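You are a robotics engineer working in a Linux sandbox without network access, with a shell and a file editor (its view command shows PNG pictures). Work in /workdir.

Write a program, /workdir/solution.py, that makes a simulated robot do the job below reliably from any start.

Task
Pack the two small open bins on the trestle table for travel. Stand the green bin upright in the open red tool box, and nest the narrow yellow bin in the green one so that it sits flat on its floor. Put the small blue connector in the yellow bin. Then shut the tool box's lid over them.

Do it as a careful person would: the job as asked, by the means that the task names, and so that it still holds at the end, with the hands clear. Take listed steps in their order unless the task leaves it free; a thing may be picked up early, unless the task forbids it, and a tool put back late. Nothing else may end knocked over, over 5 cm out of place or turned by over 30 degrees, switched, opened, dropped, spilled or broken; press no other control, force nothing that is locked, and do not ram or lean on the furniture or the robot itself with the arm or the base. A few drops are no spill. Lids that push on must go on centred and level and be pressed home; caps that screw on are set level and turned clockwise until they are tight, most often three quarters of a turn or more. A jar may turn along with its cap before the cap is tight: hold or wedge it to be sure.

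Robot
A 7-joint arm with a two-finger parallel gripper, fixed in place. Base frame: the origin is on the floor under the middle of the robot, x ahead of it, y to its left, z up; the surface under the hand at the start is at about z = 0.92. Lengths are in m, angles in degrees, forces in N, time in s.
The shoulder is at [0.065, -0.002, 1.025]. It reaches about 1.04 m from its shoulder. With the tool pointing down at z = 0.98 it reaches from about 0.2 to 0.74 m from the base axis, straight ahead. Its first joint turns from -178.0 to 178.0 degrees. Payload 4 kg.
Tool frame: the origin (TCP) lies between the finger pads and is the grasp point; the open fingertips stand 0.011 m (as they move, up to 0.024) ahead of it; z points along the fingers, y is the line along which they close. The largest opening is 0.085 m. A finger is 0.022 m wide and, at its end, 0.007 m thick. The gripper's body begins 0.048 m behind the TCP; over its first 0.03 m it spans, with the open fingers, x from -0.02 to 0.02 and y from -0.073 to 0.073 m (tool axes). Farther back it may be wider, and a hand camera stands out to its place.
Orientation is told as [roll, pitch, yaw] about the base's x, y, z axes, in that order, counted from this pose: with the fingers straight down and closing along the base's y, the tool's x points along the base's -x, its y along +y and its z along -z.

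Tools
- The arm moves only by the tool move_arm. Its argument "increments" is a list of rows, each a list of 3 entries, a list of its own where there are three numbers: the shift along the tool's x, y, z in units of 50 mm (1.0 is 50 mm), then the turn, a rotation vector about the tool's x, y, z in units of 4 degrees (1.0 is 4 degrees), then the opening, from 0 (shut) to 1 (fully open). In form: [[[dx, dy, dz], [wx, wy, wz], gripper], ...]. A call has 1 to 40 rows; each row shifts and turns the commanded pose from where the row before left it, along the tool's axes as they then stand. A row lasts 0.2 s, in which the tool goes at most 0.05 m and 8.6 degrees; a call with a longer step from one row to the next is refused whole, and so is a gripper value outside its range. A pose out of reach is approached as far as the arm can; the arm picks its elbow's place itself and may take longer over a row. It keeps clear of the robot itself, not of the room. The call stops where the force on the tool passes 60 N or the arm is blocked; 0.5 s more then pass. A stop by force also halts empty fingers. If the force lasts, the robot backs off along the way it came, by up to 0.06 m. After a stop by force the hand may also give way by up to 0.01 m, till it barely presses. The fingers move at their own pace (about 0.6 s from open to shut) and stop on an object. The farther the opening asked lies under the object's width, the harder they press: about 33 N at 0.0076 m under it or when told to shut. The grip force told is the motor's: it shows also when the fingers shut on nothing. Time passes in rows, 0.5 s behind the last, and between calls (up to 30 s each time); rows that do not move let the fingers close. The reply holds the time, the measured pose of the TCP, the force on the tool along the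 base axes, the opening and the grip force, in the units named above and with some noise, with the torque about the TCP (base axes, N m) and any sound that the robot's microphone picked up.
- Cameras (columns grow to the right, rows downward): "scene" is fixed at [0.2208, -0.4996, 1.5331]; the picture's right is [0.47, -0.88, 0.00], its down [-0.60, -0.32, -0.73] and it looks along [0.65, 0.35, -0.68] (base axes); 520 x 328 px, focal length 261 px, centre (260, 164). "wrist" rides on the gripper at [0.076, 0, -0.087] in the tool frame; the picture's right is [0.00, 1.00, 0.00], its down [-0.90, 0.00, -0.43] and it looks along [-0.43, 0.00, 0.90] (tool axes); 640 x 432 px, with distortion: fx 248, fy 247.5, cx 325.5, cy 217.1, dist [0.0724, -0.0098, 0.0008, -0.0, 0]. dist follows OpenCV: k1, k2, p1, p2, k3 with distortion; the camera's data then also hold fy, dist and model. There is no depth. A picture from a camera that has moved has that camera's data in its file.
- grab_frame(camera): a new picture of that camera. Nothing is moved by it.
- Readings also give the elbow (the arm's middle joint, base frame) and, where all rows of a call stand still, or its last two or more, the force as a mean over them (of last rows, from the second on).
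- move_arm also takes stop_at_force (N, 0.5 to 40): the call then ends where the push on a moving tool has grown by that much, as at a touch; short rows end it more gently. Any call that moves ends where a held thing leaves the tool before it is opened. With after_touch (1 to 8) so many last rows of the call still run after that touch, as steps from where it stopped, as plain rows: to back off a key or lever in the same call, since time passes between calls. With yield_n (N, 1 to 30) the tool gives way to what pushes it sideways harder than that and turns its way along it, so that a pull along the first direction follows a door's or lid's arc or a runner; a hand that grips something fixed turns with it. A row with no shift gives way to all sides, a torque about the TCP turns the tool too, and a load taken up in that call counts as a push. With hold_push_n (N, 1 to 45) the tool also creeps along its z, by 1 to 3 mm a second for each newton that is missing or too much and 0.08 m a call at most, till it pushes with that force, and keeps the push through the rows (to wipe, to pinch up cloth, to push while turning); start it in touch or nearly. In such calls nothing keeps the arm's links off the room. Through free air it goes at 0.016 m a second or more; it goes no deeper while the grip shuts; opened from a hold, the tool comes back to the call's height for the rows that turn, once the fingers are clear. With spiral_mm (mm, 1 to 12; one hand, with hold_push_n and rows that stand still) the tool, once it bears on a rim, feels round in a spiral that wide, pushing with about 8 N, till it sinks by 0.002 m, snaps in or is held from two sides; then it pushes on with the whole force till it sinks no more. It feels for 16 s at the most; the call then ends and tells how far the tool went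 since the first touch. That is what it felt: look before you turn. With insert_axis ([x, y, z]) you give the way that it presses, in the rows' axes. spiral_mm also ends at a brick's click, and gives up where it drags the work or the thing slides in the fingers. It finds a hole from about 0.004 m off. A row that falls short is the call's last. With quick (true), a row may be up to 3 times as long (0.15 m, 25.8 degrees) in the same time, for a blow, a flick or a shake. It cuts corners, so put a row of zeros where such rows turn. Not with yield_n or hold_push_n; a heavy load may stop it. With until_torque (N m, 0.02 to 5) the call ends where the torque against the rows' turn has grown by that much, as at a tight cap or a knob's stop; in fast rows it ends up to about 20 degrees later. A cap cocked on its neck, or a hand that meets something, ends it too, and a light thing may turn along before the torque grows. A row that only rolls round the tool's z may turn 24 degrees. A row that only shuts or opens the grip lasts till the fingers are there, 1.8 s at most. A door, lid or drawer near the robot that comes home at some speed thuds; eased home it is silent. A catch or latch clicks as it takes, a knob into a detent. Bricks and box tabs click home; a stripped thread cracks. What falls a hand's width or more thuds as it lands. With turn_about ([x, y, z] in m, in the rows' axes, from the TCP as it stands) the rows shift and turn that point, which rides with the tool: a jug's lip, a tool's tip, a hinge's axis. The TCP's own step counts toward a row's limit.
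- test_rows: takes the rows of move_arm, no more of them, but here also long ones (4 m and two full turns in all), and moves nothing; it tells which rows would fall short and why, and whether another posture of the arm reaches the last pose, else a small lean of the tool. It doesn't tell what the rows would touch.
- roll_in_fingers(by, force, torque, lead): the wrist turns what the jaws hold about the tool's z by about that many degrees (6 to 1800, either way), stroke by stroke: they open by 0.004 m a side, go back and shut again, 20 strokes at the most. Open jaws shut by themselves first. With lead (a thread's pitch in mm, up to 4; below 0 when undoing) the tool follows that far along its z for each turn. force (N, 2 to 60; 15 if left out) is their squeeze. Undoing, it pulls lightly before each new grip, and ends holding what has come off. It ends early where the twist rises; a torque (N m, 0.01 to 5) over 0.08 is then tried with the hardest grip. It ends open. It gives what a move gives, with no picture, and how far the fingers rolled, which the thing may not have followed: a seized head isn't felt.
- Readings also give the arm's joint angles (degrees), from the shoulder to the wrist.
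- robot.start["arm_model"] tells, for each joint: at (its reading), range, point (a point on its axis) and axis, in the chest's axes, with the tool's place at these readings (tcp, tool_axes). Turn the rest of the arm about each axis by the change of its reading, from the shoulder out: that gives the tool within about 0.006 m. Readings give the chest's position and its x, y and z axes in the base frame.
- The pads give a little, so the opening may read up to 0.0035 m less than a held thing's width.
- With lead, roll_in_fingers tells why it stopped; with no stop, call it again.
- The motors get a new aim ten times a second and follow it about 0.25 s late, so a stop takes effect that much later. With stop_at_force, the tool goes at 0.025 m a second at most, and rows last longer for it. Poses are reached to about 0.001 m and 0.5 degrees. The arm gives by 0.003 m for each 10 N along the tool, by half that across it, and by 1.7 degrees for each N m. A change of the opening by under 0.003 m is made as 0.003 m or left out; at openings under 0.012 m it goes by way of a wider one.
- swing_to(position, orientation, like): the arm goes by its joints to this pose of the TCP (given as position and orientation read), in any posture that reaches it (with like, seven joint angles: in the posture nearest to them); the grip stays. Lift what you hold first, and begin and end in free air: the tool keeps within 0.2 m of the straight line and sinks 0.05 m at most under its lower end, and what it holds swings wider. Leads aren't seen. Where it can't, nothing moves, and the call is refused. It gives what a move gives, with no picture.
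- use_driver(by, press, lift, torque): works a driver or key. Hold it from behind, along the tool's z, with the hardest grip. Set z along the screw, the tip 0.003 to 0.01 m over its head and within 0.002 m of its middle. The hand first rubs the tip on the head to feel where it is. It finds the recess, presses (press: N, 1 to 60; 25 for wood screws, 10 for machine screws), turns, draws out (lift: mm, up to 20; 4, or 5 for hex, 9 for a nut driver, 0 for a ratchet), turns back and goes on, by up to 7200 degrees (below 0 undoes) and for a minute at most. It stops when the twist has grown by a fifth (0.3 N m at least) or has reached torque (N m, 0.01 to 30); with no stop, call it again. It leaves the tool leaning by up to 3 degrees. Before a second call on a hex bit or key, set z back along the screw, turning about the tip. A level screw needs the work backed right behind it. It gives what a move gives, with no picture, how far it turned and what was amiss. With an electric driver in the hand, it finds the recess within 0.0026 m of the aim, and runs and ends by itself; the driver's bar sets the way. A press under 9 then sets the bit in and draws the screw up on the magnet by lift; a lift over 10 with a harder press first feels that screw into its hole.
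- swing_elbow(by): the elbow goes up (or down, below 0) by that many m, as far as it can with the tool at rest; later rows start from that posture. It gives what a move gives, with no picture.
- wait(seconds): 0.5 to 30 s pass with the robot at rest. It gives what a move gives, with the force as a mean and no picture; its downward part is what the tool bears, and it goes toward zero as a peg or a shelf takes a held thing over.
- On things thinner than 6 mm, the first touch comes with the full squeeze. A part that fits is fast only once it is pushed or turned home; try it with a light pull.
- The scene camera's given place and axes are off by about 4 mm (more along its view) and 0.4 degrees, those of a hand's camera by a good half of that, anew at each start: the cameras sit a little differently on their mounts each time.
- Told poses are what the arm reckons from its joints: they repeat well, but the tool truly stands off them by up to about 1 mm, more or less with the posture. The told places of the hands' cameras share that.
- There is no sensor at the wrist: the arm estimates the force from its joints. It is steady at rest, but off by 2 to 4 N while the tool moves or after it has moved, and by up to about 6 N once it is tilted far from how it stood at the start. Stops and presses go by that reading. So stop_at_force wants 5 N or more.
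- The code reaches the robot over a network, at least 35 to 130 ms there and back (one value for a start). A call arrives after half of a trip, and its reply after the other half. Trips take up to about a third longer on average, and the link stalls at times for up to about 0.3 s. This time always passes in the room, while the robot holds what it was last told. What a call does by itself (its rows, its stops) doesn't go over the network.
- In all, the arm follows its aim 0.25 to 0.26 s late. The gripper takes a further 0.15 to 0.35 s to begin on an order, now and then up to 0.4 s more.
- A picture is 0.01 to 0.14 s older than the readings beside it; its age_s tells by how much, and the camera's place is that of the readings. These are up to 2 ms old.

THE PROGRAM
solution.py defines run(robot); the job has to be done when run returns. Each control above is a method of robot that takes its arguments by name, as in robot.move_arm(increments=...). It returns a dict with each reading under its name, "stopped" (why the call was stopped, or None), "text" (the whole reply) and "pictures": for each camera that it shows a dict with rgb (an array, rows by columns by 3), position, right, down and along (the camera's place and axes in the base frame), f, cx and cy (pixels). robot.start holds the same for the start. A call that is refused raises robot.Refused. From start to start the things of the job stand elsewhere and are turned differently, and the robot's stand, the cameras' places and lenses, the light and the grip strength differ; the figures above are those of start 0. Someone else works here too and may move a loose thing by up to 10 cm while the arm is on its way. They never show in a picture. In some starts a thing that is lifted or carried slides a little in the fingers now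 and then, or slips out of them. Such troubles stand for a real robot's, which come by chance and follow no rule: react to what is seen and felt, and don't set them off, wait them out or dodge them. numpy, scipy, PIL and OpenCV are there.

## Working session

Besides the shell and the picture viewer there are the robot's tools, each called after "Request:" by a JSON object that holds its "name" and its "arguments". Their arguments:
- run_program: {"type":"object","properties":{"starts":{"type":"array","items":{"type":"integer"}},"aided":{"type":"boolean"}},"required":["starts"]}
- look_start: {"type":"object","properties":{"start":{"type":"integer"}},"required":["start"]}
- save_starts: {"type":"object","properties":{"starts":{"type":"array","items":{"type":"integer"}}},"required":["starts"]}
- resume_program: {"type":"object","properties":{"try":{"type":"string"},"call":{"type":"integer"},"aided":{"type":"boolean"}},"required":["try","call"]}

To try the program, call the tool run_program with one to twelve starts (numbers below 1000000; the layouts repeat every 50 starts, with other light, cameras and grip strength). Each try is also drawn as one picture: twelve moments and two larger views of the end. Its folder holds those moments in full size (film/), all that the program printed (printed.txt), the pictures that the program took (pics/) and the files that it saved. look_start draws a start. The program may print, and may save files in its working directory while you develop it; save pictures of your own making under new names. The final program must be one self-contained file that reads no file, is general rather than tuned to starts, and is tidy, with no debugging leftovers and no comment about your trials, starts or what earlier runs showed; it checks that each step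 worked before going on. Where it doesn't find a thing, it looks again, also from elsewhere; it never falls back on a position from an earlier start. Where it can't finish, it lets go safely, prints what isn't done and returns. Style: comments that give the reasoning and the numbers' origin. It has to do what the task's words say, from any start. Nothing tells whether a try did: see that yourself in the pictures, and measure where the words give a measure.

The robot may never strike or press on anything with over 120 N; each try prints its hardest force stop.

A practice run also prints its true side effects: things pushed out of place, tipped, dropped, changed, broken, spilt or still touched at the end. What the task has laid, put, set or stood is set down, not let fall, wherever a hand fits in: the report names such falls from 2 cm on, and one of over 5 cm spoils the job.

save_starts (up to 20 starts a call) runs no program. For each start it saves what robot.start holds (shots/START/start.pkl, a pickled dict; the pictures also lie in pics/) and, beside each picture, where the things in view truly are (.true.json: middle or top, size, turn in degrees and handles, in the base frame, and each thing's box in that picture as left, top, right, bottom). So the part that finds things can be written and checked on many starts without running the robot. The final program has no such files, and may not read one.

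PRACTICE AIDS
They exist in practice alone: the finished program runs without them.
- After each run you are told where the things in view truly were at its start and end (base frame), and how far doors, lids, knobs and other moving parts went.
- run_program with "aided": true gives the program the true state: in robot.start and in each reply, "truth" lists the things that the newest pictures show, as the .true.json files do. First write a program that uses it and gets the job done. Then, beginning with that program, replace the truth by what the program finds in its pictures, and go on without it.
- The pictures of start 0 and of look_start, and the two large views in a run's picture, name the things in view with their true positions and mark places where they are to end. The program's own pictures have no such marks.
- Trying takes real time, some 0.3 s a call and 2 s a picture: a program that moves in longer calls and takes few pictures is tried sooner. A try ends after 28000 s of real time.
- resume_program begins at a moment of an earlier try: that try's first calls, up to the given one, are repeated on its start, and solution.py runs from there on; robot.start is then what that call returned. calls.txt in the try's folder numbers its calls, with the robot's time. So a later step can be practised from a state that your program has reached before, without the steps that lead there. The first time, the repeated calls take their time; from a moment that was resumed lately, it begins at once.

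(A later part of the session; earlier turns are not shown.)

```bash
cd /workdir/dev && wc -l src/*.py && cat src/4_job.py | sed -n 1,420p
```

```text
  261 src/1_geo.py
  315 src/2_vision.py
  134 src/3_arm.py
  627 src/4_job.py
 1337 total

# ----------------------------------------------------------------------- job

CRUISE = 1.11           # TCP height at which the empty hand passes 0.08 m over the box
LOOK_HEIGHT = 1.17      # about as high as the wrist can hold the fingers straight down
PINCH_DEPTH = 0.030     # most of a 37.5 mm pad, which keeps a bin from sagging
PINCH_OPENING = 0.024   # 10 mm to either side of a wall
STAND_OFF = 0.046       # so far back from a grasp the fingertips are 16 mm clear of a wall
STEEPEST = 45           # the hand's lean at which its camera comes down to its fingertips
TRIES = 6
# Where to look from, as the yard's aside and ahead: the yard itself, over the box's
# front wall, and beside the yard on the side where nothing tall stands.
LOOKOUTS = ((0.04, 0.28), (0.04, 0.13), (0.24, 0.23))

# The lid's way down, as rows of: its angle; the hand's lean; the finger that bears
# on it (1 upper, -1 lower); the edge that it bears on, as mm from the hinge and mm
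# over the rim; how far the fingertip reaches past that edge. The hinge's friction
# holds the lid down to about 60 degrees, so the upper finger pulls it by its tab.
# From there it sinks by itself, and the lower finger bears it: first under its rim,
# then under the tab, where the finger is not trapped when the lid is shut.
LID_WAY = ((100, 55, 1, 218, 30, 18), (80, 48, 1, 218, 30, 20), (60, 42, 1, 218, 30, 22),
           (45, 42, -1, 202, 2, 14), (14, 45, -1, 202, 2, 12), (6, 45, -1, 218, 22, 14),
           (-1.5, 45, -1, 218, 22, 14))
LID_SINKS = 45          # under this angle the lid has sunk till it rests on something
LID_OPENING = 0.06      # spans the lid's 39 mm at every lean of that table
TAB_X = -0.033

#DEV
TRACE = []
def trace(*a):
    TRACE.append(str(len(LOG) - 1) + ' ' + ' '.join(('[' + ' '.join('%.1f' % v for v in x) + ']') if isinstance(x, np.ndarray) else '%.2f' % x if isinstance(x, float) else str(x) for x in a))
def show(T):
    return np.r_[T[:3, 3] * 1000, rotation_vector(T)].round(1)
def versus(thing):
    for t in next((r[2] for r in LOG[::-1] if r[0] in ('grab_frame', 'start'))).get('truth') or []:
        n = t['name']
        if n == 'parts bin': n = 'green bin' if sorted(t['size'])[1] > 0.1 else 'yellow bin'
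        if {'battery connector': 'blue connector'}.get(n, n) == thing.name and thing.pose is not None:
            c = thing.middle + (thing.pose[:3, 1] * 0.0016 if 'box' in n else 0)
            return 'err [%.1f %.1f %.1f] yaw %.1f tilt %.1f/%d' % (*((c - t['centre']) * 1000), (heading(thing.pose[:3, 0]) - t['yaw'] + 180) % 360 - 180, angle_between(thing.pose[:3, 2], Z), t['tilt'])
    return ''
#END


class Job:
    def __init__(self, robot):
        self.robot, self.arm, self.camera = robot, Arm(robot), Camera()
        self.box = Thing("red tool box", RED, tool_box(), BOX_FLOOR)
        self.lid = Thing("lid", RED, box_lid())
        self.green = Thing("green bin", GREEN, parts_bin(98, 75, 80, ledge_from=-45, front=44), BIN_FLOOR)
        self.yellow = Thing("yellow bin", YELLOW, parts_bin(83, 35, 55, ledge_from=-21, front=30.5), BIN_FLOOR)
        self.plug = Thing("blue connector", BLUE, connector())
        self.things = (self.box, self.lid, self.green, self.yellow, self.plug)
        self.lid_angle = LID_OPEN
        self.views = []         # pictures from above, which also show where there is room
        self.failed_grasps = []
        self.held = None
        self.hold = None        # the held thing's pose, seen from the arm's aim
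        self.picked_at = None
        self.trail = []         # the way back out from between the things

    def scenery(self, *but):
        return [thing for thing in self.things if thing.pose is not None and thing not in but]

    def level_under(self, thing, place):
        """What the thing would stand on at a place: a larger one's floor, or the table."""
        return max((other.pose[2, 3] + other.floor for other in self.scenery(self.held)
                    if other.floor and other.shape.size[0] > thing.shape.size[0]
                    and other.tilt < 1 and other.encloses(place)), default=TABLE_TOP)

    def yard(self, height, aside=0.04, ahead=0.28):
        """The place in front of the box where the hand turns: a held bin sweeps 0.18 m
        around it, so it lies that far from the box's front wall."""
        return np.append(apply(self.box.pose, np.array([aside, -ahead, 0]))[:2], height)

    # ---- seeing

    def view_of(self, shot):
        view = View(shot, self.camera)
        view.hide_body(hand(round(self.arm.width / MM)).edges[:-3], self.arm.pose)
        return view

    def look(self):
        if self.held:
            self.held.pose = self.arm.aim @ self.hold
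        return self.view_of(self.robot.grab_frame(camera="wrist")["pictures"]["wrist"])

    def look_around(self, place, spins):
        views = []
        for spin in spins:
            self.arm.go(within_reach(tool_pose(place, spin)))
            views.append(self.look())
        return views

    def look_down(self):
        """Two pictures between wide open fingers, 0.07 m apart for depth."""
        self.arm.grip(FULL_OPENING)
        view, (place, spin, _) = self.look(), tool_parts(self.arm.aim)
        return [view] + self.look_around(place + apply(turn(Z, bearing(place)), -0.07 * X), [spin])

    def fit(self, thing, views, guesses, moves=None, least=0.45):
        """Fits a thing from each guess and takes the pose that has most edges met and
        fewest missed. If none meets the least share, it keeps its pose. A right fit
        misses only edges in deep shade; one that is a cm off misses most."""
        before, fits = thing.pose, []
        for guess in guesses:
            thing.pose = guess
            share, hits = refine(views, {thing: sliding(guess) if moves is None else moves}, self.scenery())[thing]
            trace('fit', thing.name[:6], share, int(hits), show(inv(guess) @ thing.pose), versus(thing))
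            if share >= least and hits >= 8:
                fits.append((3 * hits - 2 * (hits / share - hits), thing.pose))
        thing.pose = max(fits, key=lambda pair: pair[0])[1] if fits else before
        return bool(fits)

    def track(self, thing, views, moves=None, least=0.45):
        """Refits a thing from where it was, and from where its colour draws it."""
        steps = sliding(thing.pose) if moves is None else moves
        score = colour_score(views, thing.colour, [thing.shape.outline])
        drawn = climb(score, thing.pose, steps, (0.4, 0.15))[1]
        guesses = [thing.pose] if close(drawn, thing.pose, 0.008, 4) else [thing.pose, drawn]
        return self.fit(thing, views, guesses, moves, least)

    def level_out(self, thing, views):
        """A free fit errs by up to 4 mm and 3 degrees, and nothing here is thin enough
        to prop a thing by so little. So one found nearly flat is refitted as flat."""
        k = np.abs(thing.pose[2, :3]).argmax()
        up = thing.pose[:3, k] * np.sign(thing.pose[2, k])
        flat = turn(unit(np.cross(up, Z)), angle_between(up, Z), thing.middle) @ thing.pose
        flat = raised(flat, self.level_under(thing, thing.middle) - thing.heights(flat)[0])
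        if close(flat, thing.pose, 0.007, 5):
            thing.pose = flat
            self.fit(thing, views, [flat])

    def search(self, thing, views, least=0.45, sides=(np.eye(4),)):
        """Finds a thing that rests on something level, upright if no other sides are
        given. The colours can't tell its two ends apart, the edges can."""
        thing.pose = None
        poses = [pose for lying in sides
                 for pose in level_poses(views, thing, functools.partial(self.level_under, thing), lying)]
        guesses = [turn(Z, flip, apply(pose, thing.shape.middle)) @ pose for pose in poses for flip in (0, 180)]
        return self.fit(thing, views, guesses, least=least)

    def search_any_way_up(self, thing, views):
        """Finds a thing that may have fallen; its upright fit is one guess among others."""
        if thing is self.plug:
            return self.search(thing, views, sides=(np.eye(4), turn(X, 90), turn(Y, 90)))
        upright = [thing.pose] if self.search(thing, views) else []
        if self.fit(thing, views, upright + tumbled_poses(views, thing), LOOSE):
            self.level_out(thing, views)
        return thing.pose is not None

    def place_box(self, pose):
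        self.box.pose, self.lid.pose = pose, lid_at(pose, self.lid_angle)

    def find_box(self, views):
        outlines = [self.box.shape.outline, apply(lid_at(np.eye(4), self.lid_angle), self.lid.shape.outline)]
        poses = level_poses(views, self.box, lambda _: TABLE_TOP, outlines=outlines)
        if poses:
            self.place_box(poses[0])
        return bool(poses)

    def survey(self):
        """Finds the box and the things, and the hand camera's mounting error with them:
        that error turns with the hand while the things stay where they are."""
        pictures, place = self.robot.start["pictures"], np.append(self.arm.pose[:2, 3], LOOK_HEIGHT)
        views = [View(pictures["scene"], Camera()), self.view_of(pictures["wrist"])]
        self.arm.swing(tool_pose(place, 40))
        self.arm.opening = PINCH_OPENING
        if not self.find_box(views) and not self.find_box(self.look_around(place, (270, 180, 110, 40))):
            raise Setback("the red tool box is nowhere to be seen")
        self.views = views[1:] + self.look_around(self.yard(LOOK_HEIGHT), (40, 110, 180, 270))
        self.find_box(self.views)
        refine(self.views, {self.box: sliding(self.box.pose)}, self.scenery(), self.camera, (10, 8, 5, 3, 2))
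        self.place_box(self.box.pose)
        found = [self.box] + [thing for thing in (self.green, self.yellow) if self.search(thing, self.views)]
        fits = refine(self.views, {thing: sliding(thing.pose) for thing in found}, self.scenery(), self.camera)
        trace('survey', show(self.camera.error), np.array([f[0] * 100 for f in fits.values()]), versus(self.box))
        if fits[self.box][0] < 0.3:
            raise Setback("the red thing on the table doesn't fit the tool box")
        self.place_box(self.box.pose)
        self.search(self.plug, self.views)

    def look_from(self, lookout):
        place, spin = self.yard(LOOK_HEIGHT, *lookout), tool_parts(self.arm.aim)[1]
        self.travel(within_reach(tool_pose(place, spin)))
        return self.look_around(place, (270, 180, 90) if spin > 180 else (90, 180, 270))

    def check_box(self, views=()):
        """Refits the box and its lid, adding a slanting view that shows both whole.
        A box that seems to have moved by much more than 0.1 m is a false find."""
        place, before = self.yard(LOOK_HEIGHT), self.box.pose
        self.travel(tool_pose(place, 90, STEEPEST * outward_axis(place)))
        views, guesses = [*views, self.look()], [before]
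        if self.find_box(views) and close(self.box.pose, before, 0.15, 30):
            guesses.append(self.box.pose)
        self.place_box(before)
        self.fit(self.box, views, guesses, least=0.3)
        score = colour_score(views[-1:], RED, [self.lid.shape.outline])
        likeliest = max(range(0, LID_OPEN + 1, 4), key=lambda angle: score(lid_at(self.box.pose, angle)))
        guesses = [lid_at(self.box.pose, angle) for angle in (self.lid_angle, likeliest)]
        self.lid.pose = guesses[1]
        self.fit(self.lid, views[-1:], guesses, HINGED, least=0.3)
        self.lid_angle = -rotation_vector(inv(self.box.pose) @ self.lid.pose)[0]
        trace('lid', likeliest, self.lid_angle)
        return views

    def survey_again(self):
        """Checks everything from the yard, a lost thing first, since it may lie on another
        and hide its edges. Unless a thing is where it was or clearly stands upright, it
        takes two lookouts or more to tell which way up it lies."""
        look_from = functools.lru_cache(self.look_from)     # one visit to each is enough
        self.views = self.check_box(look_from(LOOKOUTS[0]))
        if self.lid_angle < LID_SINKS:
            return
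        for thing in sorted((self.yellow, self.green, self.plug), key=lambda thing: thing.pose is not None):
            found = thing.pose is not None and self.track(thing, self.views)
            found = found or self.search(thing, self.views, least=0.65)
            views = self.views
            for lookout in LOOKOUTS[1:]:
                if not found:
                    views = views + look_from(lookout)
                    found = self.search_any_way_up(thing, views)

    # ---- moving about

    def safe_height(self, tool):
        """The TCP's height at which the hand and its load pass 0.05 m over the things:
        a bin then clears them even if it has slid to the end of the pads and sags."""
        lowest = apply(tool, hand(0).corners)[:, 2].min()
        if self.held:
            lowest = min(lowest, self.held.heights(tool @ self.hold)[0])
        highest = max(thing.heights()[1] for thing in self.scenery(self.held, self.lid))
        return max(CRUISE, highest + 0.05 + tool[2, 3] - lowest)

    def travel(self, goal):
        """Goes up, across and down; wide turns are made in the yard."""
        if not reachable(goal):
            raise Setback("a place is out of the arm's reach")
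        (here, spin, lean), (there, new_spin, new_lean) = tool_parts(self.arm.aim), tool_parts(goal)
        height = max(here[2], there[2], self.safe_height(self.arm.aim), self.safe_height(goal))
        way = [tool_pose((*here[:2], height), spin, lean)]
        if abs(new_spin - spin) > 30:
            way += [tool_pose(self.yard(height), spin), tool_pose(self.yard(height), new_spin)]
        way += [tool_pose((*there[:2], height), new_spin, new_lean)]
        self.arm.go(*map(within_reach, way), goal)

    def creep(self, *goals, pace=0.005):
        """A guarded move between the things, noted so that it can be undone."""
        for goal in goals:
            self.trail.append(self.arm.aim)
            if not self.arm.feel(goal, pace=pace):
                raise Setback(self.arm.stopped)

    def back_out(self):
        trail, self.trail = self.trail, []
        self.arm.feel(*reversed(trail))

    def clutter(self, points):
        """The cost of points that may lie in something unknown: at least two pictures
        show them, and none against the table or one of the job's things. That also
        happens to points in free air, so the cost stays under that of a ledge grasp."""
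        labels = []
        for view in self.views:
            local = apply(inv(view.pose), points)
            labels.append(np.where(local[:, 2] > 0.02, view.lookup(view.label, view.pixels(local), HIDDEN), HIDDEN))
        labels = np.array(labels)
        return min(0.1 * (((labels == OTHER).sum(0) >= 2) & np.isin(labels, (OTHER, HIDDEN)).all(0)).sum(), 6)

    def roomiest(self, options, obstacles):
        """The best of some (tool pose, opening, cost). A cost of 1 weighs as much as
        1 mm less room, and room beyond 8 mm, twice the errors, is worth nothing more."""
        best = (-np.inf, None, None)
        for pose, opening, cost in sorted(options, key=lambda option: option[2]):
            wound = abs(tool_parts(pose)[1] - 180) / 160    # the last joint keeps some travel for the way in
            cost += wound
            if 8 - cost > best[0] and wound < 1 and reachable(pose) and lean_of(pose) < STEEPEST + 1:
                shape = hand(round(opening / MM))
                way = [backed(pose, distance) for distance in (0, 0.02, 0.04)]
                room = min(clearance(shape, p, obstacles, 0.008) for p in way) / MM
                if room > 1 and apply(pose, shape.corners)[:, 2].min() > TABLE_TOP + 0.002:
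                    worth = room - cost - self.clutter(apply(pose, shape.points))
                    if worth > best[0]: note = np.array([room, cost, self.clutter(apply(pose, shape.points)), tool_parts(pose)[1], norm(tool_parts(pose)[2])])  #DEV
                    best = max(best, (worth, pose, opening), key=lambda option: option[0])
        if best[1] is None:
            raise Setback("there is no room for the hand")
        trace('roomiest room/cost/clutter/spin/lean', note, best[2] * 1000)
        return best[1:]

    # ---- taking hold

    def wall_grasps(self, thing):
        """Pinches of a bin's tall wall, best at its middle, where the bin hangs level."""
        top = thing.shape.corners.max(0)
        for along, depth, opening, yaw in itertools.product(
                (0, 0.015, -0.015), (PINCH_DEPTH, 0.022, 0.016), (PINCH_OPENING, 0.014), (0, 180)):
            tcp = (along, top[1] - WALL / 2, top[2] - depth + fingertip(WALL))
            pose = thing.pose @ frame(tcp, FINGERS_DOWN) @ turn(Z, yaw)
            yield pose, opening, (abs(along) / 4 + (PINCH_DEPTH - depth) / 4 + (PINCH_OPENING - opening) / 5) / MM

    def ledge_grasps(self, thing):
        """Pinches across the ledge on either end, for a bin whose tall wall can't be
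        reached. The hand may swivel there, so that even a bin on its side can be taken."""
        length, width, height = thing.shape.corners.max(0)
        start = thing.shape.corners[thing.shape.corners[:, 2] > height - MM, 1].min()
        for end, along, swivel, depth, yaw in itertools.product(
                (1, -1), (0.15, 0.4, 0.65), range(-66, 67, 22), (0.025, 0.016), (90, -90)):
            point = frame((end * (length - LEDGE / 2), start + along * (width - start), height - WALL / 2))
            pose = thing.pose @ point @ turn(X, swivel) @ turn(Z, yaw) @ frame(axes=FINGERS_DOWN)
            pose = pose @ frame((depth - fingertip(LEDGE)) * Z)
            # The further the pinch is from the bin's middle, the more its weight twists it.
            cost = 8 + 2 * abs(along - 0.4) + (0.025 - depth) / MM / 4 + max(abs(swivel), lean_of(pose)) / 10
            yield pose, LEDGE + 0.016, cost

    def body_grasps(self, thing):
        """Grips right across the narrow bin, near its floor or the top of its low wall. When
        it lies upside down, one such grip turns it onto its end and the next one upright."""
        if thing.shape.size[1] < FULL_OPENING:
            for along, height, swivel, yaw in itertools.product(
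                    (0, 0.04, -0.04, 0.075, -0.075), (0.006, 0.025), range(-135, 136, 15), (0, 180)):
                pose = thing.pose @ frame((along, 0, height)) @ turn(Y, swivel) @ turn(Z, yaw)
                yield pose @ frame(axes=FINGERS_DOWN), FULL_OPENING, 20 + abs(swivel) / 2 + abs(along) / 0.02

    def plug_grasps(self, thing):
        """Grips across the connector, best across its flat sides, from straight above
        and with the fingertips 4 mm over what it stands on. Next to a wall it is taken
        higher up, off its middle or in line with the box; the pads then turn it square."""
        corners, foot = apply(thing.pose, thing.shape.corners), np.append(thing.middle[:2], thing.heights()[0])
        square = heading(next(axis for axis in thing.pose[:3, :3].T if abs(axis[2]) < 0.6))
        for line, quarter, lean, aside, over, play in itertools.product(
                (square, heading(self.box.pose[:3, 0])), range(0, 360, 90), (0, 5, -5, 10, -10, 17, -17, 28, -28),
                (0, 0.0035, -0.0035, 0.007, -0.007), (0.004, 0.012), (0.016, 0.008)):
            pose = frame(foot) @ turn(Z, line + quarter) @ frame((aside, 0, over), FINGERS_DOWN)
            tips, width = pose[:3, 3], np.ptp(corners @ pose[:3, 1])
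            # Leaning lowers a corner of the 22 mm wide fingertips.
            pose = raised(pose @ turn(Y, lean), 0.011 * abs(np.sin(np.radians(lean))))
            cost = ((width - 0.017) / 3 + abs(aside) / 3 + (over - 0.004) / 4 + (0.016 - play) / 4) / MM
            yield (within_reach(pose @ frame(-fingertip(width) * Z), tips), width + play,
                   cost + abs(lean) / 8 + (line != square))

    def approach(self, thing):
        """Brings the open fingers just over the thing and returns the grasp. Someone
        may move the thing meanwhile, so two pictures in a row have to agree."""
        kinds = (self.plug_grasps,) if thing is self.plug else (self.wall_grasps, self.ledge_grasps, self.body_grasps)
        for _ in range(TRIES):
            options = [(pose, opening, cost + 6 * sum(close(pose, f, 0.008, 10) for f in self.failed_grasps))
                       for kind in kinds for pose, opening, cost in kind(thing)]
            grasp, self.arm.opening = self.roomiest(options, self.scenery(*[self.plug] * (thing is self.plug)))
            on_thing, planned = inv(thing.pose) @ grasp, thing.pose
            ready = backed(grasp, STAND_OFF)
            self.travel(within_reach(raised(ready, max(CRUISE - ready[2, 3], 0.03))))
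            view = self.look()
            if not self.track(thing, [view]) and not self.search(thing, [view], least=0.65):
                break
            if close(thing.pose, planned, 0.008, 10):
                planned = thing.pose
                self.arm.go(backed(planned @ on_thing, STAND_OFF), pace=0.015)
                # So close up a pixel is finer than the model, and fewer edges are met.
                if self.track(thing, [self.look()], least=0.3) and close(thing.pose, planned, 0.004, 6):
                    return thing.pose @ on_thing
        raise Setback(f"the {thing.name} is not where it was a moment before")

    def pick(self, thing):
        """Grips the thing and lifts it a little, to see that it comes and how it hangs."""
        grasp, opening = self.approach(thing), self.arm.opening
        self.failed_grasps.append(grasp)
        self.creep(grasp)
        self.arm.grip(0)
        trace('grip', self.arm.width * 1000)
        by_wall = opening <= PINCH_OPENING
        if not WALL / 2 < self.arm.width < (2 * WALL if by_wall else opening - 0.003):
            self.arm.grip(opening)
            raise Setback(f"the fingers didn't shut on the {thing.name}")
        self.held, self.hold, self.picked_at = thing, inv(self.arm.aim) @ thing.pose, self.arm.aim
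        self.trail = []
        self.failed_grasps.pop()
        self.arm.go(within_reach(raised(self.arm.aim, 0.015)), pace=0.008)
        if thing is not self.plug and not by_wall:
            raise Setback(f"the {thing.name} has to be stood on the table to take it by its tall wall")
        self.check_hold()

    def check_hold(self):
        """Measures how a bin lies in the fingers and returns the picture. Flat pads keep
        it square, so it can only slide and swivel in their plane. The connector is
        mostly hidden there; it is small enough to be set down by touch however it lies."""
        thing, view = self.held, self.look()
        if self.arm.width < WALL / 2:
            raise Setback(f"the {thing.name} has slipped out")
        if thing is not self.plug:
            moves = freedom((10, 0.7, 10), (0, 10, 0.5), about=apply(inv(self.hold), 0.012 * Z))
            slid = [raised(thing.pose, -depth) for depth in np.arange(0.003, PINCH_DEPTH, 0.003)]
            if not (self.fit(thing, [view], [thing.pose], moves, least=0.7)
                    or self.fit(thing, [view], slid, moves, least=0.7)
                    or self.track(thing, [view], moves, least=0.55)):
                raise Setback(f"the {thing.name} couldn't be measured in the fingers")
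            self.hold = inv(self.arm.aim) @ thing.pose
            trace('hold', show(self.hold), self.arm.width * 1000)
        return view

    # ---- putting down

    def holding_at(self, pose):
        """The tool pose that holds the thing at a pose, leaned about its foot if need be."""
        tool = pose @ inv(self.hold)
        foot = apply(pose, apply(inv(pose), tool[:3, 3]) * (1, 1, 0))
        return within_reach(tool, foot, pose[:3, 0])

    def release(self, opening):
        """Opens the fingers, draws them out, and measures where the thing has ended up."""
        thing = self.held
        thing.pose, self.held, self.trail = self.arm.aim @ self.hold, None, []
        self.arm.grip(opening)
        self.arm.feel(backed(self.arm.aim, PINCH_DEPTH + 0.005))
        rise = max(self.safe_height(self.arm.aim) - self.arm.aim[2, 3], 0)
        self.arm.go(within_reach(raised(self.arm.aim, rise)), pace=0.02)
        views = self.look_down()
        if thing is not self.plug and self.fit(thing, views, [thing.pose], LOOSE):
            self.level_out(thing, views)
        else:
            self.search_any_way_up(thing, views)
```

```bash
cd /workdir/dev && sed -n 420,640p src/4_job.py; cat final.py
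```

```text
    def touch_down(self, tool, pace):
        """Goes on till the thing touches, at most to 0.01 m below where that is due."""
        self.trail.append(self.arm.aim)
        self.arm.feel(raised(tool, -0.01), pace=pace, touch=LIGHT_TOUCH)
        trace('set down', (self.arm.pose[2, 3] - tool[2, 3]) * 1000, self.arm.stopped)
        if self.arm.width < WALL / 2:
            raise Setback(f"the {self.held.name} has slipped out")

    def set_down(self, tool, slack=0.008):
        """A stop takes 0.25 s, so this is slow enough to keep the touch light. The touch
        may come early by the slack, or by as much as the thing has slid down the pads."""
        floor = self.held.heights(tool @ self.hold)[0]
        self.touch_down(tool, pace=0.001)
        if self.arm.pose[2, 3] > tool[2, 3] + slack:
            self.check_hold()
            if self.held.heights()[0] > floor + slack:
                raise Setback(f"the {self.held.name} has met something too early")

    def bare_spot(self):
        """The tool pose that stands the held thing on bare table near the yard. Where
        the hand can't lean far enough, a bin is set on its edge and rocks upright.
        The last resort is the place that the thing was taken from."""
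        thing, opening = self.held, self.arm.width + 0.009
        options = [(self.picked_at, opening, 20)]
        for aside, ahead, yaw in itertools.product((-0.1, -0.03, 0.04, 0.11), (0.22, 0.26, 0.3), range(0, 360, 30)):
            pose = frame(self.yard(TABLE_TOP, aside, ahead)) @ turn(Z, heading(self.box.pose[:3, 0]) + yaw)
            room = clearance(thing.shape, pose, self.scenery(thing), 0.03)
            if room > 0.005:
                tool = pose @ inv(self.hold)
                tool = turn(unit(np.cross(Z, tool[:3, 2])), max(lean_of(tool) - STEEPEST, 0), pose[:3, 3]) @ tool
                tool = raised(tool, TABLE_TOP - thing.heights(tool @ self.hold)[0])
                # A leaning hand is kept over the yard, which is known to be free.
                astray = norm((apply(tool, -0.15 * Z) - self.yard(0))[:2])
                cost = (0.03 - room) / 0.005 + astray / 0.03 + self.clutter(apply(pose, thing.shape.points))
                options.append((tool, opening, cost))
        return self.roomiest(options, self.scenery(thing))[0]

    def steer(self, container, pose, tolerance):
        """Brings the held bin to a pose within a container. Both are measured in one
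        picture, so that the camera's and the arm's errors drop out between them."""
        for _ in range(4):
            tool = self.holding_at(container.pose @ pose)
            wanted = inv(container.pose) @ tool @ self.hold
            trace('room', clearance(hand(4), tool, self.scenery(self.held)) * 1000)
            self.creep(tool)
            seen = self.fit(container, [self.check_hold()], [container.pose], freedom((3, 3, 0.1), (0, 0, 1)))
            if not seen and self.held.heights()[0] > container.heights()[1]:
                raise Setback(f"the {container.name} is not where it was")
            miss = inv(wanted) @ inv(container.pose) @ self.held.pose
            trace('steer', show(miss))
            # Along the bin is where room is short; across and up 3 mm more will do.
            if abs(miss[0, 3]) < tolerance and close(miss, np.eye(4), tolerance + 0.003, 1.5):
                return
        raise Setback(f"the {self.held.name} doesn't follow the hand")

    def stand_green(self):
        # The tall wall faces the robot, the nearest grip for the arm, and the bin sits
        # 5 mm toward the hinge, which leaves 23 mm for the outer finger.
        seat = frame((0, 0.005, BOX_FLOOR)) @ turn(Z, 180)
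        self.pick(self.green)
        self.travel(self.holding_at(self.box.pose @ raised(seat, 0.13)))
        self.check_hold()
        self.steer(self.box, raised(seat, 0.1), 0.003)
        self.steer(self.box, raised(seat, 0.025), 0.003)
        self.set_down(self.holding_at(self.box.pose @ seat))
        self.release(0.013)

    def nest_yellow(self):
        """The green bin's ledges are 168 mm apart and the yellow one's span 166 mm, but
        below them it is only 163 mm long. So it goes in tipped by 5 degrees with its
        ribbed end first, shifts that end under the ledge, and only then levels out."""
        across = -0.012     # keeps the outer knuckle off the green bin's tall wall

        def tipped(sunk):
            return frame((0, across, 0.078)) @ turn(Y, 5) @ frame((-0.0015, 0, -sunk))

        self.pick(self.yellow)
        self.travel(self.holding_at(self.green.pose @ tipped(-0.055)))
        self.check_hold()
        self.steer(self.green, tipped(-0.02), 0.0007)
        self.steer(self.green, tipped(0.018), 0.0012)
        self.steer(self.green, tipped(0.052), 0.0015)
        way = [frame(0.004 * X) @ tipped(0.053), frame((0.003, across, 0.014))]
        self.creep(*(self.holding_at(self.green.pose @ pose) for pose in way), pace=0.003)
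        self.steer(self.green, frame((0, across, 0.013)), 0.003)
        self.set_down(self.holding_at(self.green.pose @ frame((0, across, BIN_FLOOR))))
        self.release(0.013)

    def put_plug(self):
        self.pick(self.plug)
        foot = np.append(self.plug.middle[:2], self.plug.heights()[0])
        grip, opening = frame(-foot) @ self.arm.aim, self.arm.width + 0.009
        options = []
        for along, across, yaw in itertools.product((0, 0.02, -0.02), (0, 0.006, -0.006), range(0, 360, 15)):
            spot = apply(self.yellow.pose, np.array([along, across, BIN_FLOOR]))
            upright = frame(spot) @ turn(Z, yaw + heading(self.yellow.pose[:3, 0]) - heading(grip[:3, 0])) @ grip
            pose = within_reach(upright, spot)
            options.append((pose, opening, abs(along) / 0.02 + abs(across) / 0.012
                            + angle_between(pose[:3, 2], upright[:3, 2]) / 4))
        tool, _ = self.roomiest(options, self.scenery(self.plug))
        in_bin = inv(self.yellow.pose) @ tool
        self.travel(within_reach(raised(backed(tool, 0.04), 0.07)))
        if not self.fit(self.yellow, [self.check_hold()], [self.yellow.pose]):
            raise Setback("the yellow bin is not where it was")
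        tool = within_reach(self.yellow.pose @ in_bin)
        self.creep(backed(tool, 0.04), within_reach(raised(tool, 0.02)))
        self.set_down(tool, slack=0.02)
        self.release(opening)

    # ---- the lid

    def lid_grip(self, angle):
        """The tool pose that has the lid's front edge between its fingers at an angle."""
        leans, places = [], []
        for at, lean, finger, out, over, past in LID_WAY:
            tipped = turn(X, lean + at)[:3, :3]
            ahead, upward = tipped @ -Z, tipped @ Y
            places.append(np.array([TAB_X, -out * MM, over * MM]) - finger * LID_OPENING / 2 * upward
                          + (past * MM - fingertip(LID_OPENING)) * ahead)
            leans.append(lean)
        *place, lean = (np.interp(-angle, [-row[0] for row in LID_WAY], column)
                        for column in (*np.transpose(places), leans))
        axes = (self.box.pose @ turn(X, lean) @ turn(Z, 180))[:3, :3] @ FINGERS_DOWN
        return frame(apply(lid_at(self.box.pose, angle), np.array(place)), axes)

    def shut_lid(self):
        self.arm.opening = LID_OPENING
        self.check_box()
        if self.lid_angle < LID_SINKS:
            raise Setback("something keeps the lid from going down")
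        # The fingers come in along their own line, 8 mm clear of the tab.
        first = self.lid_grip(self.lid_angle)
        first = frame(0.008 * first[:3, 1] * np.sign(first[2, 1])) @ first
        self.arm.go(first @ frame(-0.07 * Z))
        self.creep(first)
        angles = np.linspace(self.lid_angle, LID_WAY[-1][0], int(self.lid_angle / 2) + 2)
        # Bearing the lid takes only a few N, so only a jam passes 20 N.
        self.arm.feel(*map(self.lid_grip, angles), pace=0.008, touch=20)
        self.trail = []
        self.arm.go(self.arm.aim @ frame(-0.04 * Z), pace=0.008)
        self.lid_angle = 0
        self.arm.go(raised(self.arm.aim, 0.08))
        self.check_box()

    # ---- the whole job

    def stands_in(self, thing, container):
        if thing.pose is None or container.pose is None or thing is self.held:
            return False
        gap = thing.heights()[0] - container.pose[2, 3] - container.floor
        return container.encloses(thing.middle) and abs(gap) < 0.002 and (thing is self.plug or thing.tilt < 1)

    def to_do(self):
        """The steps that are still open, in order: a name, the thing to move and how."""
        placings = ((self.green, self.box, self.stand_green), (self.yellow, self.green, self.nest_yellow),
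                    (self.plug, self.yellow, self.put_plug))
        steps = [(f"the {thing.name} is not in the {container.name}", thing, step)
                 for thing, container, step in placings if not self.stands_in(thing, container)]
        return steps if self.lid_angle < 2 else steps + [("the lid is not shut", self.lid, self.shut_lid)]

    def let_go(self):
        """Gets the hand out from between the things and sets what it holds on the table,
        by touch alone. A thing that has slipped out has to be found anew."""
        self.arm.grip(self.arm.opening)
        if self.held and self.arm.width < WALL / 2:
            self.held.pose, self.held = None, None
        self.back_out()
        if self.held:
            tool = self.bare_spot()
            self.travel(within_reach(raised(tool, 0.06)))
            self.touch_down(tool, pace=0.002)
            self.release(self.arm.width + 0.009)

    def pack(self):
        """Does the first open step till none is left, or the same thing keeps going wrong."""
        self.survey()
        setbacks, upset = collections.Counter(), False
        for _ in range(5 * TRIES):
            try:
                if upset:
                    self.let_go()
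                    self.survey_again()     # whatever was touched may stand elsewhere
                    upset = False
                if not self.to_do():
                    return
                _, thing, step = self.to_do()[0]
                if thing.pose is None:
                    raise Setback(f"the {thing.name} is not in sight")
                step()
            except Setback as setback:
                setbacks[str(setback)] += 1
                trace('SETBACK', setback)
                if setbacks[str(setback)] == TRIES:
                    raise
                print(f"Trying again: {setback}.")
                upset = True


def run(robot):
    job = Job(robot)
    for stage in (job.pack, job.let_go):
        try:
            stage()
        except (Setback, robot.Refused) as setback:
            print(f"Giving up: {setback}.")
    missing = [name for name, _, _ in job.to_do()]
    print("Not done: " + "; ".join(missing) + "." if missing else "Done.")
import re,glob,ast
s=''.join(open(f).read() for f in sorted(glob.glob('/workdir/dev/src/*.py')))
s=re.sub(r'\n#DEV\n.*?#END\n','',s,flags=re.S)
s='\n'.join(l for l in s.split('\n') if not l.strip().startswith('trace(') and not l.rstrip().endswith('#DEV'))
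s=re.sub(r'([^\n])\n\n(# -{10})',r'\1\n\n\n\2',s)
ast.parse(s)
assert 'trace' not in s and 'DEV' not in s and 'truth' not in s
open('/workdir/solution.py','w').write(s)
print(len(s.split('\n')),'lines; longest',max(map(len,s.split('\n'))))
```

```bash
cd /workdir/dev && cat src/1_geo.py src/3_arm.py
```

```text
"""Packs two parts bins and a connector into the red tool box and shuts its lid.

Every thing is a small model made of convex solids. Its pose is found by laying
that model over the pictures: roughly by colour, then finely by its edges. The
same models tell where the hand has room. Each step measures before it acts,
measures again afterwards, and is repeated if the result is not what was meant.

Poses are 4x4 matrices in the base frame, lengths are in m and angles in
degrees. Only the models' dimensions, measured from close pictures, are in mm.
"""
import collections
import functools
import itertools

import cv2
import numpy as np
from numpy.linalg import inv, norm
from scipy.spatial import ConvexHull
from scipy.spatial.transform import Rotation

MM = 0.001
X, Y, Z = np.eye(3)


class Setback(Exception):
    """A step did not go as planned; the text says what was seen or felt."""


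# ------------------------------------------------------------------ geometry

def frame(place=(0, 0, 0), axes=np.eye(3)):
    pose = np.eye(4)
    pose[:3, :3], pose[:3, 3] = axes, place
    return pose


def turn(axis, degrees, about=np.zeros(3)):
    axes = Rotation.from_rotvec(np.radians(degrees) * axis).as_matrix()
    return frame(about - axes @ about, axes)


def twist(six):
    """A small move: three shifts, then a rotation vector in radians."""
    return frame(six[:3], Rotation.from_rotvec(six[3:]).as_matrix())


def raised(pose, height):
    return frame(height * Z) @ pose


def apply(pose, points):
    return points @ pose[:3, :3].T + pose[:3, 3]


def rotation_vector(pose):
    return Rotation.from_matrix(pose[:3, :3]).as_rotvec(degrees=True)


def unit(vector):
    return vector / (norm(vector) + 1e-12)


def angle_between(a, b):
    return np.degrees(np.arctan2(norm(np.cross(a, b)), a @ b))


def heading(vector):
    return np.degrees(np.arctan2(vector[1], vector[0]))


def close(a, b, distance, degrees):
    step = inv(a) @ b
    return norm(step[:3, 3]) < distance and norm(rotation_vector(step)) < degrees


def block(x0, x1, y0, y1, z0, z1):
    return np.array(list(itertools.product((x0, x1), (y0, y1), (z0, z1)))) * MM


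def prism(x0, x1, section):
    section = np.array(section, float)
    section = section[ConvexHull(section).vertices]
    return np.array([(x, y, z) for x in (x0, x1) for y, z in section]) * MM


def faces_and_edges(corners, spacing):
    """A convex solid's face planes, points along its edges and their directions."""
    planes = ConvexHull(corners).equations
    planes = planes[np.unique(planes.round(5), axis=0, return_index=True)[1]]
    on = np.abs(corners @ planes[:, :3].T + planes[:, 3]) < 1e-6
    points, directions = [], []
    for i, j in itertools.combinations(range(len(corners)), 2):
        edge = corners[j] - corners[i]
        if (on[i] & on[j]).sum() >= 2:
            count = int(np.ceil(norm(edge) / spacing))
            points += [corners[i] + edge * (k + 0.5) / count for k in range(count)]
            directions += [edge / norm(edge)] * count
    return planes, np.array(points), np.array(directions)


class Shape:
    """A union of convex solids, each given by its corners. Fittings are solids that
    only enclose some part, so their edges are not looked for in pictures."""

    def __init__(self, solids, spacing=3 * MM, fittings=()):
        self.solids, self.corners, self.spacing = solids, np.vstack(solids), spacing
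        self.planes, self.edges, directions = zip(*(faces_and_edges(s, spacing) for s in (*solids, *fittings)))
        self.points, self.directions = np.vstack(self.edges), np.vstack(directions)
        self.true_edge = np.arange(len(self.points)) < sum(map(len, self.edges[:len(solids)]))
        low, high = self.points.min(0), self.points.max(0)
        self.middle, self.size = (low + high) / 2, high - low
        # The silhouette is the hull of these points. Those between the corners
        # stand in for corners that lie behind a close camera.
        rim = self.corners[ConvexHull(self.corners).vertices]
        self.outline = np.vstack([rim, faces_and_edges(rim, 0.04)[1]])

    def cast(self, eye, rays):
        """At what multiple of each ray the shape is first met, and its normal there."""
        nearest, normals = np.full(len(rays), np.inf), np.zeros((len(rays), 3))
        for planes in self.planes:
            rate = rays @ planes[:, :3].T
            rate[np.abs(rate) < 1e-12] = 1e-12
            when = -(planes[:, :3] @ eye + planes[:, 3]) / rate
            entries = np.where(rate < 0, when, -np.inf)
            enter, leave = entries.max(1), np.where(rate > 0, when, np.inf).min(1)
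            hit = (enter < leave) & (enter > 0) & (enter < nearest)
            nearest[hit], normals[hit] = enter[hit], planes[entries[hit].argmax(1), :3]
        return nearest, normals

    def distance(self, points, limit):
        """How near the points come (never too high; below 0 inside), up to limit."""
        points = points[(np.abs(points - self.middle) < self.size / 2 + limit).all(1)]
        return min((points @ p[:, :3].T + p[:, 3]).max(1).min(initial=limit) for p in self.planes)


def clearance(shape, pose, things, limit=0.015):
    """The gap between a shape and some things. Solids that meet do so with an
    edge of one of them, so it is enough to test the edges both ways."""
    gap = limit
    for thing in things:
        relative = inv(thing.pose) @ pose
        gap = thing.shape.distance(apply(relative, shape.points), gap) if gap > 0 else gap
        gap = shape.distance(apply(inv(relative), thing.shape.points), gap) if gap > 0 else gap
    return gap


# -------------------------------------------------------------------- models

TABLE_TOP = 0.92     # as the robot's description gives it
WALL = 4 * MM        # a bin's walls
LEDGE = 14 * MM      # the width of the ledges on its ends
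BIN_FLOOR = 3 * MM
BOX_FLOOR = 7 * MM


def parts_bin(length, width, height, ledge_from, front):
    """A stacking bin by its half length and half width, from the middle of its
    foot. The tall wall is at +y and the low one at -y. Both ends carry a ledge
    that stands 7 mm inward and 3 mm outward; the +x end has ribs below it."""
    body = length - 3
    solids = [block(-body, body, -width, width, 0, 3),
              block(-body, body, width - 4, width, 0, height),
              block(-body, body, -width, 4 - width, 0, front),
              block(body, length, ledge_from + 3, width - 3, 2, height - 4)]
    end = [(-width, 0), (width, 0), (width, height), (ledge_from, height), (-width, front - 2)]
    for side in (1, -1):
        solids += [prism(side * (body - 4), side * body, end),
                   block(side * (length - 14), side * length, ledge_from, width, height - 4, height)]
    return Shape(solids)


def tool_box():
    """The box from the middle of its foot, with the hinge at +y."""
    solids = [block(-160, 160, -100, 100, 0, 7)]
    for side in (1, -1):
        solids += [block(-160, 160, side * 93, side * 100, 0, 79),
                   block(side * 154.5, side * 160, -100, 100, 0, 79),
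                   block(-161.6, 161.6, side * 93, side * 101.7, 79, 87),
                   block(side * 154.5, side * 161.6, -101.7, 101.7, 79, 87)]
    handle, open_latch = block(-42, 56, -125, -100, 35, 62), block(100, 162, -118, -102, 55, 82)
    return Shape(solids, 5 * MM, fittings=[handle, open_latch])


def box_lid():
    """The shut lid from the middle of its hinge: a tray with a tab in front."""
    return Shape([block(-160, 160, -202, -2, 33, 39),
                  block(-160, 160, -202, -196, 2, 39), block(-160, 160, -8, -2, 2, 39),
                  block(-160, -154, -202, -2, 2, 39), block(154, 160, -202, -2, 2, 39),
                  block(-68, 2, -218, -202, 22, 30)],
                 5 * MM, fittings=[block(88, 104, -216, -202, 8, 20)])    # the latch's peg


def connector():
    """A bevelled body with a narrower shroud on top."""
    bevelled = [(x, y) for a, b in ((11.5, 6), (8.5, 8.7)) for x in (a, -a) for y in (b, -b)]
    body = np.array([(x, y, z) for x, y in bevelled for z in (0, 12)]) * MM
    return Shape([body, block(-10.5, 10.5, -6.7, 6.7, 12, 24)], 1.5 * MM)


def fingertip(opening):
    """How far the fingertips stand ahead of the TCP: they ride on 57.5 mm links,
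    which gives the robot's stated 0.011 m when open and 0.024 m when shut."""
    return np.sqrt(0.0575 ** 2 - (opening / 2 - 0.0057) ** 2) - 0.033


@functools.lru_cache(maxsize=None)
def hand(opening_mm):
    """The gripper in the tool frame. The last three solids lie behind the camera."""
    h, tip = opening_mm / 2, fingertip(opening_mm * MM) / MM
    joint, crank = tip - 44.5, 0.8 * (1 - opening_mm / 85)
    knee = (30.6 + 31.5 * np.cos(crank) + 3.7 * np.sin(crank),
            -83.5 + 31.5 * np.sin(crank) - 3.7 * np.cos(crank))

    def link(half, *ends):
        return prism(-half, half, [(y + 7 * np.cos(a), z + 7 * np.sin(a))
                                   for y, z in ends for a in np.arange(6) * np.pi / 3])

    finger = [block(-11, 11, h, h + 7.5, tip - 37.5, tip),
              prism(-11, 11, [(h + 7, tip - 7.5), (h + 14, tip - 9.5), (h + 15, joint + 8), (h + 7, joint)]),
              link(13.5, (h + 7.5, joint), (h + 25, joint - 6.5)),
              link(19.5, (h + 7.5, joint), (13.2, -77.5)),
              link(11, (h + 25, joint - 6.5), knee),
              link(11, knee, (30.6, -83.5))]
    return Shape(finger + [solid * (1, -1, 1) for solid in finger] + [
        block(-30, 30, -38, 38, -140, -66),            # palm
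        block(60, 100, -15, 15, -120, -70),            # camera
        block(-65, -30, -25, 25, -140, -75),           # plug housing
        block(-46, 80, -46, 46, -260, -125)], 5 * MM)  # wrist


HINGE = frame((0, 0.102, 0.087))
LID_OPEN = 100     # the lid's stop


def lid_at(box_pose, degrees):
    return box_pose @ HINGE @ turn(X, -degrees)


class Thing:
    """Something on the table. Its pose is None while its place is not known."""

    def __init__(self, name, colour, shape, floor=None):
        self.name, self.colour, self.shape, self.floor = name, colour, shape, floor
        self.pose = None

    @property
    def middle(self):
        return apply(self.pose, self.shape.middle)

    @property
    def tilt(self):
        return angle_between(self.pose[:3, 2], Z)

    def heights(self, pose=None):
        """Its lowest and highest point, where it is or at the given pose."""
        z = apply(self.pose if pose is None else pose, self.shape.corners)[:, 2]
        return z.min(), z.max()

    def encloses(self, place):
        """Whether the place lies over its foot."""
        return (np.abs(apply(inv(self.pose), place)[:2]) < self.shape.corners.max(0)[:2]).all()

# ----------------------------------------------------------------------- arm

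# From robot.start["arm_model"]: the shoulder, and the links from there to the TCP.
SHOULDER = np.array([0.06, 0, 1.025])
UPPER_ARM, FOREARM, WRIST = 0.4208, 0.3143, 0.3095
FULL_OPENING = 0.085
LIGHT_TOUCH, FIRM_TOUCH = 6, 10     # N; the force reading drifts by up to 4 N in motion
FINGERS_DOWN = np.diag([-1.0, 1.0, -1.0])


def bearing(place):
    return heading(np.subtract(place, SHOULDER))


def tool_pose(place, spin, lean=np.zeros(3)):
    """Spin is the yaw counted from the arm's own bearing. With the elbow straight up
    the last joint stands at spin - 180, so a spin that stays between 0 and 360 never
    runs into that joint's stops. Lean (a rotation vector) then tips the tool."""
    yaw = Rotation.from_euler("z", spin + bearing(place), degrees=True)
    return frame(place, (Rotation.from_rotvec(lean, degrees=True) * yaw).as_matrix() @ FINGERS_DOWN)


def lean_of(pose):
    return angle_between(-Z, pose[:3, 2])


def tool_parts(pose):
    """The place, spin and lean of a tool pose."""
    lean = unit(np.cross(-Z, pose[:3, 2])) * lean_of(pose)
    yaw = heading(-Rotation.from_rotvec(-lean, degrees=True).apply(pose[:3, 0]))
    return pose[:3, 3], (yaw - bearing(pose[:3, 3])) % 360, lean


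def outward_axis(place):
    """A turn about this axis points the fingers away from the robot, which adds reach."""
    return apply(turn(Z, bearing(place)), -Y)


def reachable(pose):
    """Keeps the elbow bent by 24 degrees (it won't straighten past 21) and the
    other joints some degrees off their stops."""
    wrist = pose[:3, 3] - WRIST * pose[:3, 2] - SHOULDER
    span = norm(wrist)
    if not (0.27 < span < UPPER_ARM + FOREARM - 0.0155 and 15 < tool_parts(pose)[1] < 345):
        return False
    along = wrist / span
    up = Z - along * along[2]
    part = (UPPER_ARM ** 2 - FOREARM ** 2 + span ** 2) / (2 * span)
    elbow = part * along + np.sqrt(UPPER_ARM ** 2 - part ** 2) * up / norm(up)
    return angle_between(wrist - elbow, pose[:3, 2]) < 114


def within_reach(pose, about=None, axis=None):
    """The pose, leaned outward as little as the arm needs; about the TCP if not told."""
    about = pose[:3, 3] if about is None else about
    axis = outward_axis(about) if axis is None else axis * np.sign(axis @ outward_axis(about))
    leaned = (turn(axis, degrees, about) @ pose for degrees in np.arange(0, 40, 0.5))
    return next(filter(reachable, leaned), pose)


def backed(pose, distance):
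    """The tool drawn back along its fingers."""
    return within_reach(pose @ frame(-distance * Z))


class Arm:
    """Moves the tool through poses. Rows count from the commanded pose, which the
    readings miss by up to a millimetre, so that pose is kept here as the aim."""

    def __init__(self, robot):
        self.robot = robot
        self.opening = FULL_OPENING
        self.note(robot.start)
        self.aim = self.pose

    def note(self, reply):
        axes = Rotation.from_euler("xyz", reply["orientation"], degrees=True).as_matrix()
        self.pose = frame(reply["position"], axes @ FINGERS_DOWN)
        self.width = reply["grip_width"]
        self.stopped = (reply.get("stopped") or "").split(";")[0].split(": ")[-1]

    def row(self, start, end):
        step = inv(start) @ end
        return [(step[:3, 3] / 0.05).tolist(), (rotation_vector(step) / 4).tolist(),
                self.opening / FULL_OPENING]

    def run(self, goals, pace, **options):
        """Goes through the goals, at most pace m a row, till something stops it."""
        poses = [self.aim]
        for goal in goals:
            start, end = tool_parts(poses[-1]), tool_parts(goal)
            # A degree moves the far end of a held bin by 3 mm; 7.5 keeps under a row's limit.
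            degrees = abs(end[1] - start[1]) + abs(bearing(end[0]) - bearing(start[0])) + norm(end[2] - start[2])
            count = int(max(norm(end[0] - start[0]) / pace, degrees / min(pace / 0.003, 7.5))) + 1
            poses += [tool_pose(*(a + (b - a) * k / count for a, b in zip(start, end)))
                      for k in range(1, count + 1)]
        for first in range(0, len(poses) - 1, 40):
            part = poses[first:first + 41]
            self.note(self.robot.move_arm(increments=[self.row(a, b) for a, b in zip(part, part[1:])], **options))
            self.aim = self.pose if self.stopped else part[-1]
            if self.stopped:
                return

    def go(self, *goals, pace=0.035):
        """A move through free air. A stop leaves the commanded pose known only to
        some mm; that shows here, as a miss that stays, and is made good."""
        for _ in range(2):
            self.run(goals, pace)
            if self.stopped:
                raise Setback(self.stopped)
            if not close(self.pose, self.aim, 0.002, 0.7):
                self.note(self.robot.wait(seconds=0.5))     # after a brisk move it is still settling
            if close(self.pose, self.aim, 0.003, 1.5):
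                return
            self.aim, goals = self.pose, goals[-1:]
        raise Setback("the arm fell short of its aim")

    def feel(self, *goals, pace=0.005, touch=FIRM_TOUCH):
        """A move between the things that ends at a push of touch N; tells whether it arrived."""
        self.run(goals, pace, stop_at_force=touch)
        return not self.stopped

    def grip(self, opening):
        self.opening = min(opening, FULL_OPENING)
        self.note(self.robot.move_arm(increments=[self.row(self.aim, self.aim)] * 2))

    def swing(self, goal):
        """Goes to a fingers-down pose by the joints, into the posture with the elbow straight up."""
        place, spin, _ = tool_parts(goal)
        self.note(self.robot.swing_to(position=place.tolist(), orientation=[0, 0, spin + bearing(place)],
                                      like=[bearing(place), 5, 0, 85, 0, 90, spin - 180]))
        self.aim = goal if close(self.pose, goal, 0.004, 2) else self.pose
```

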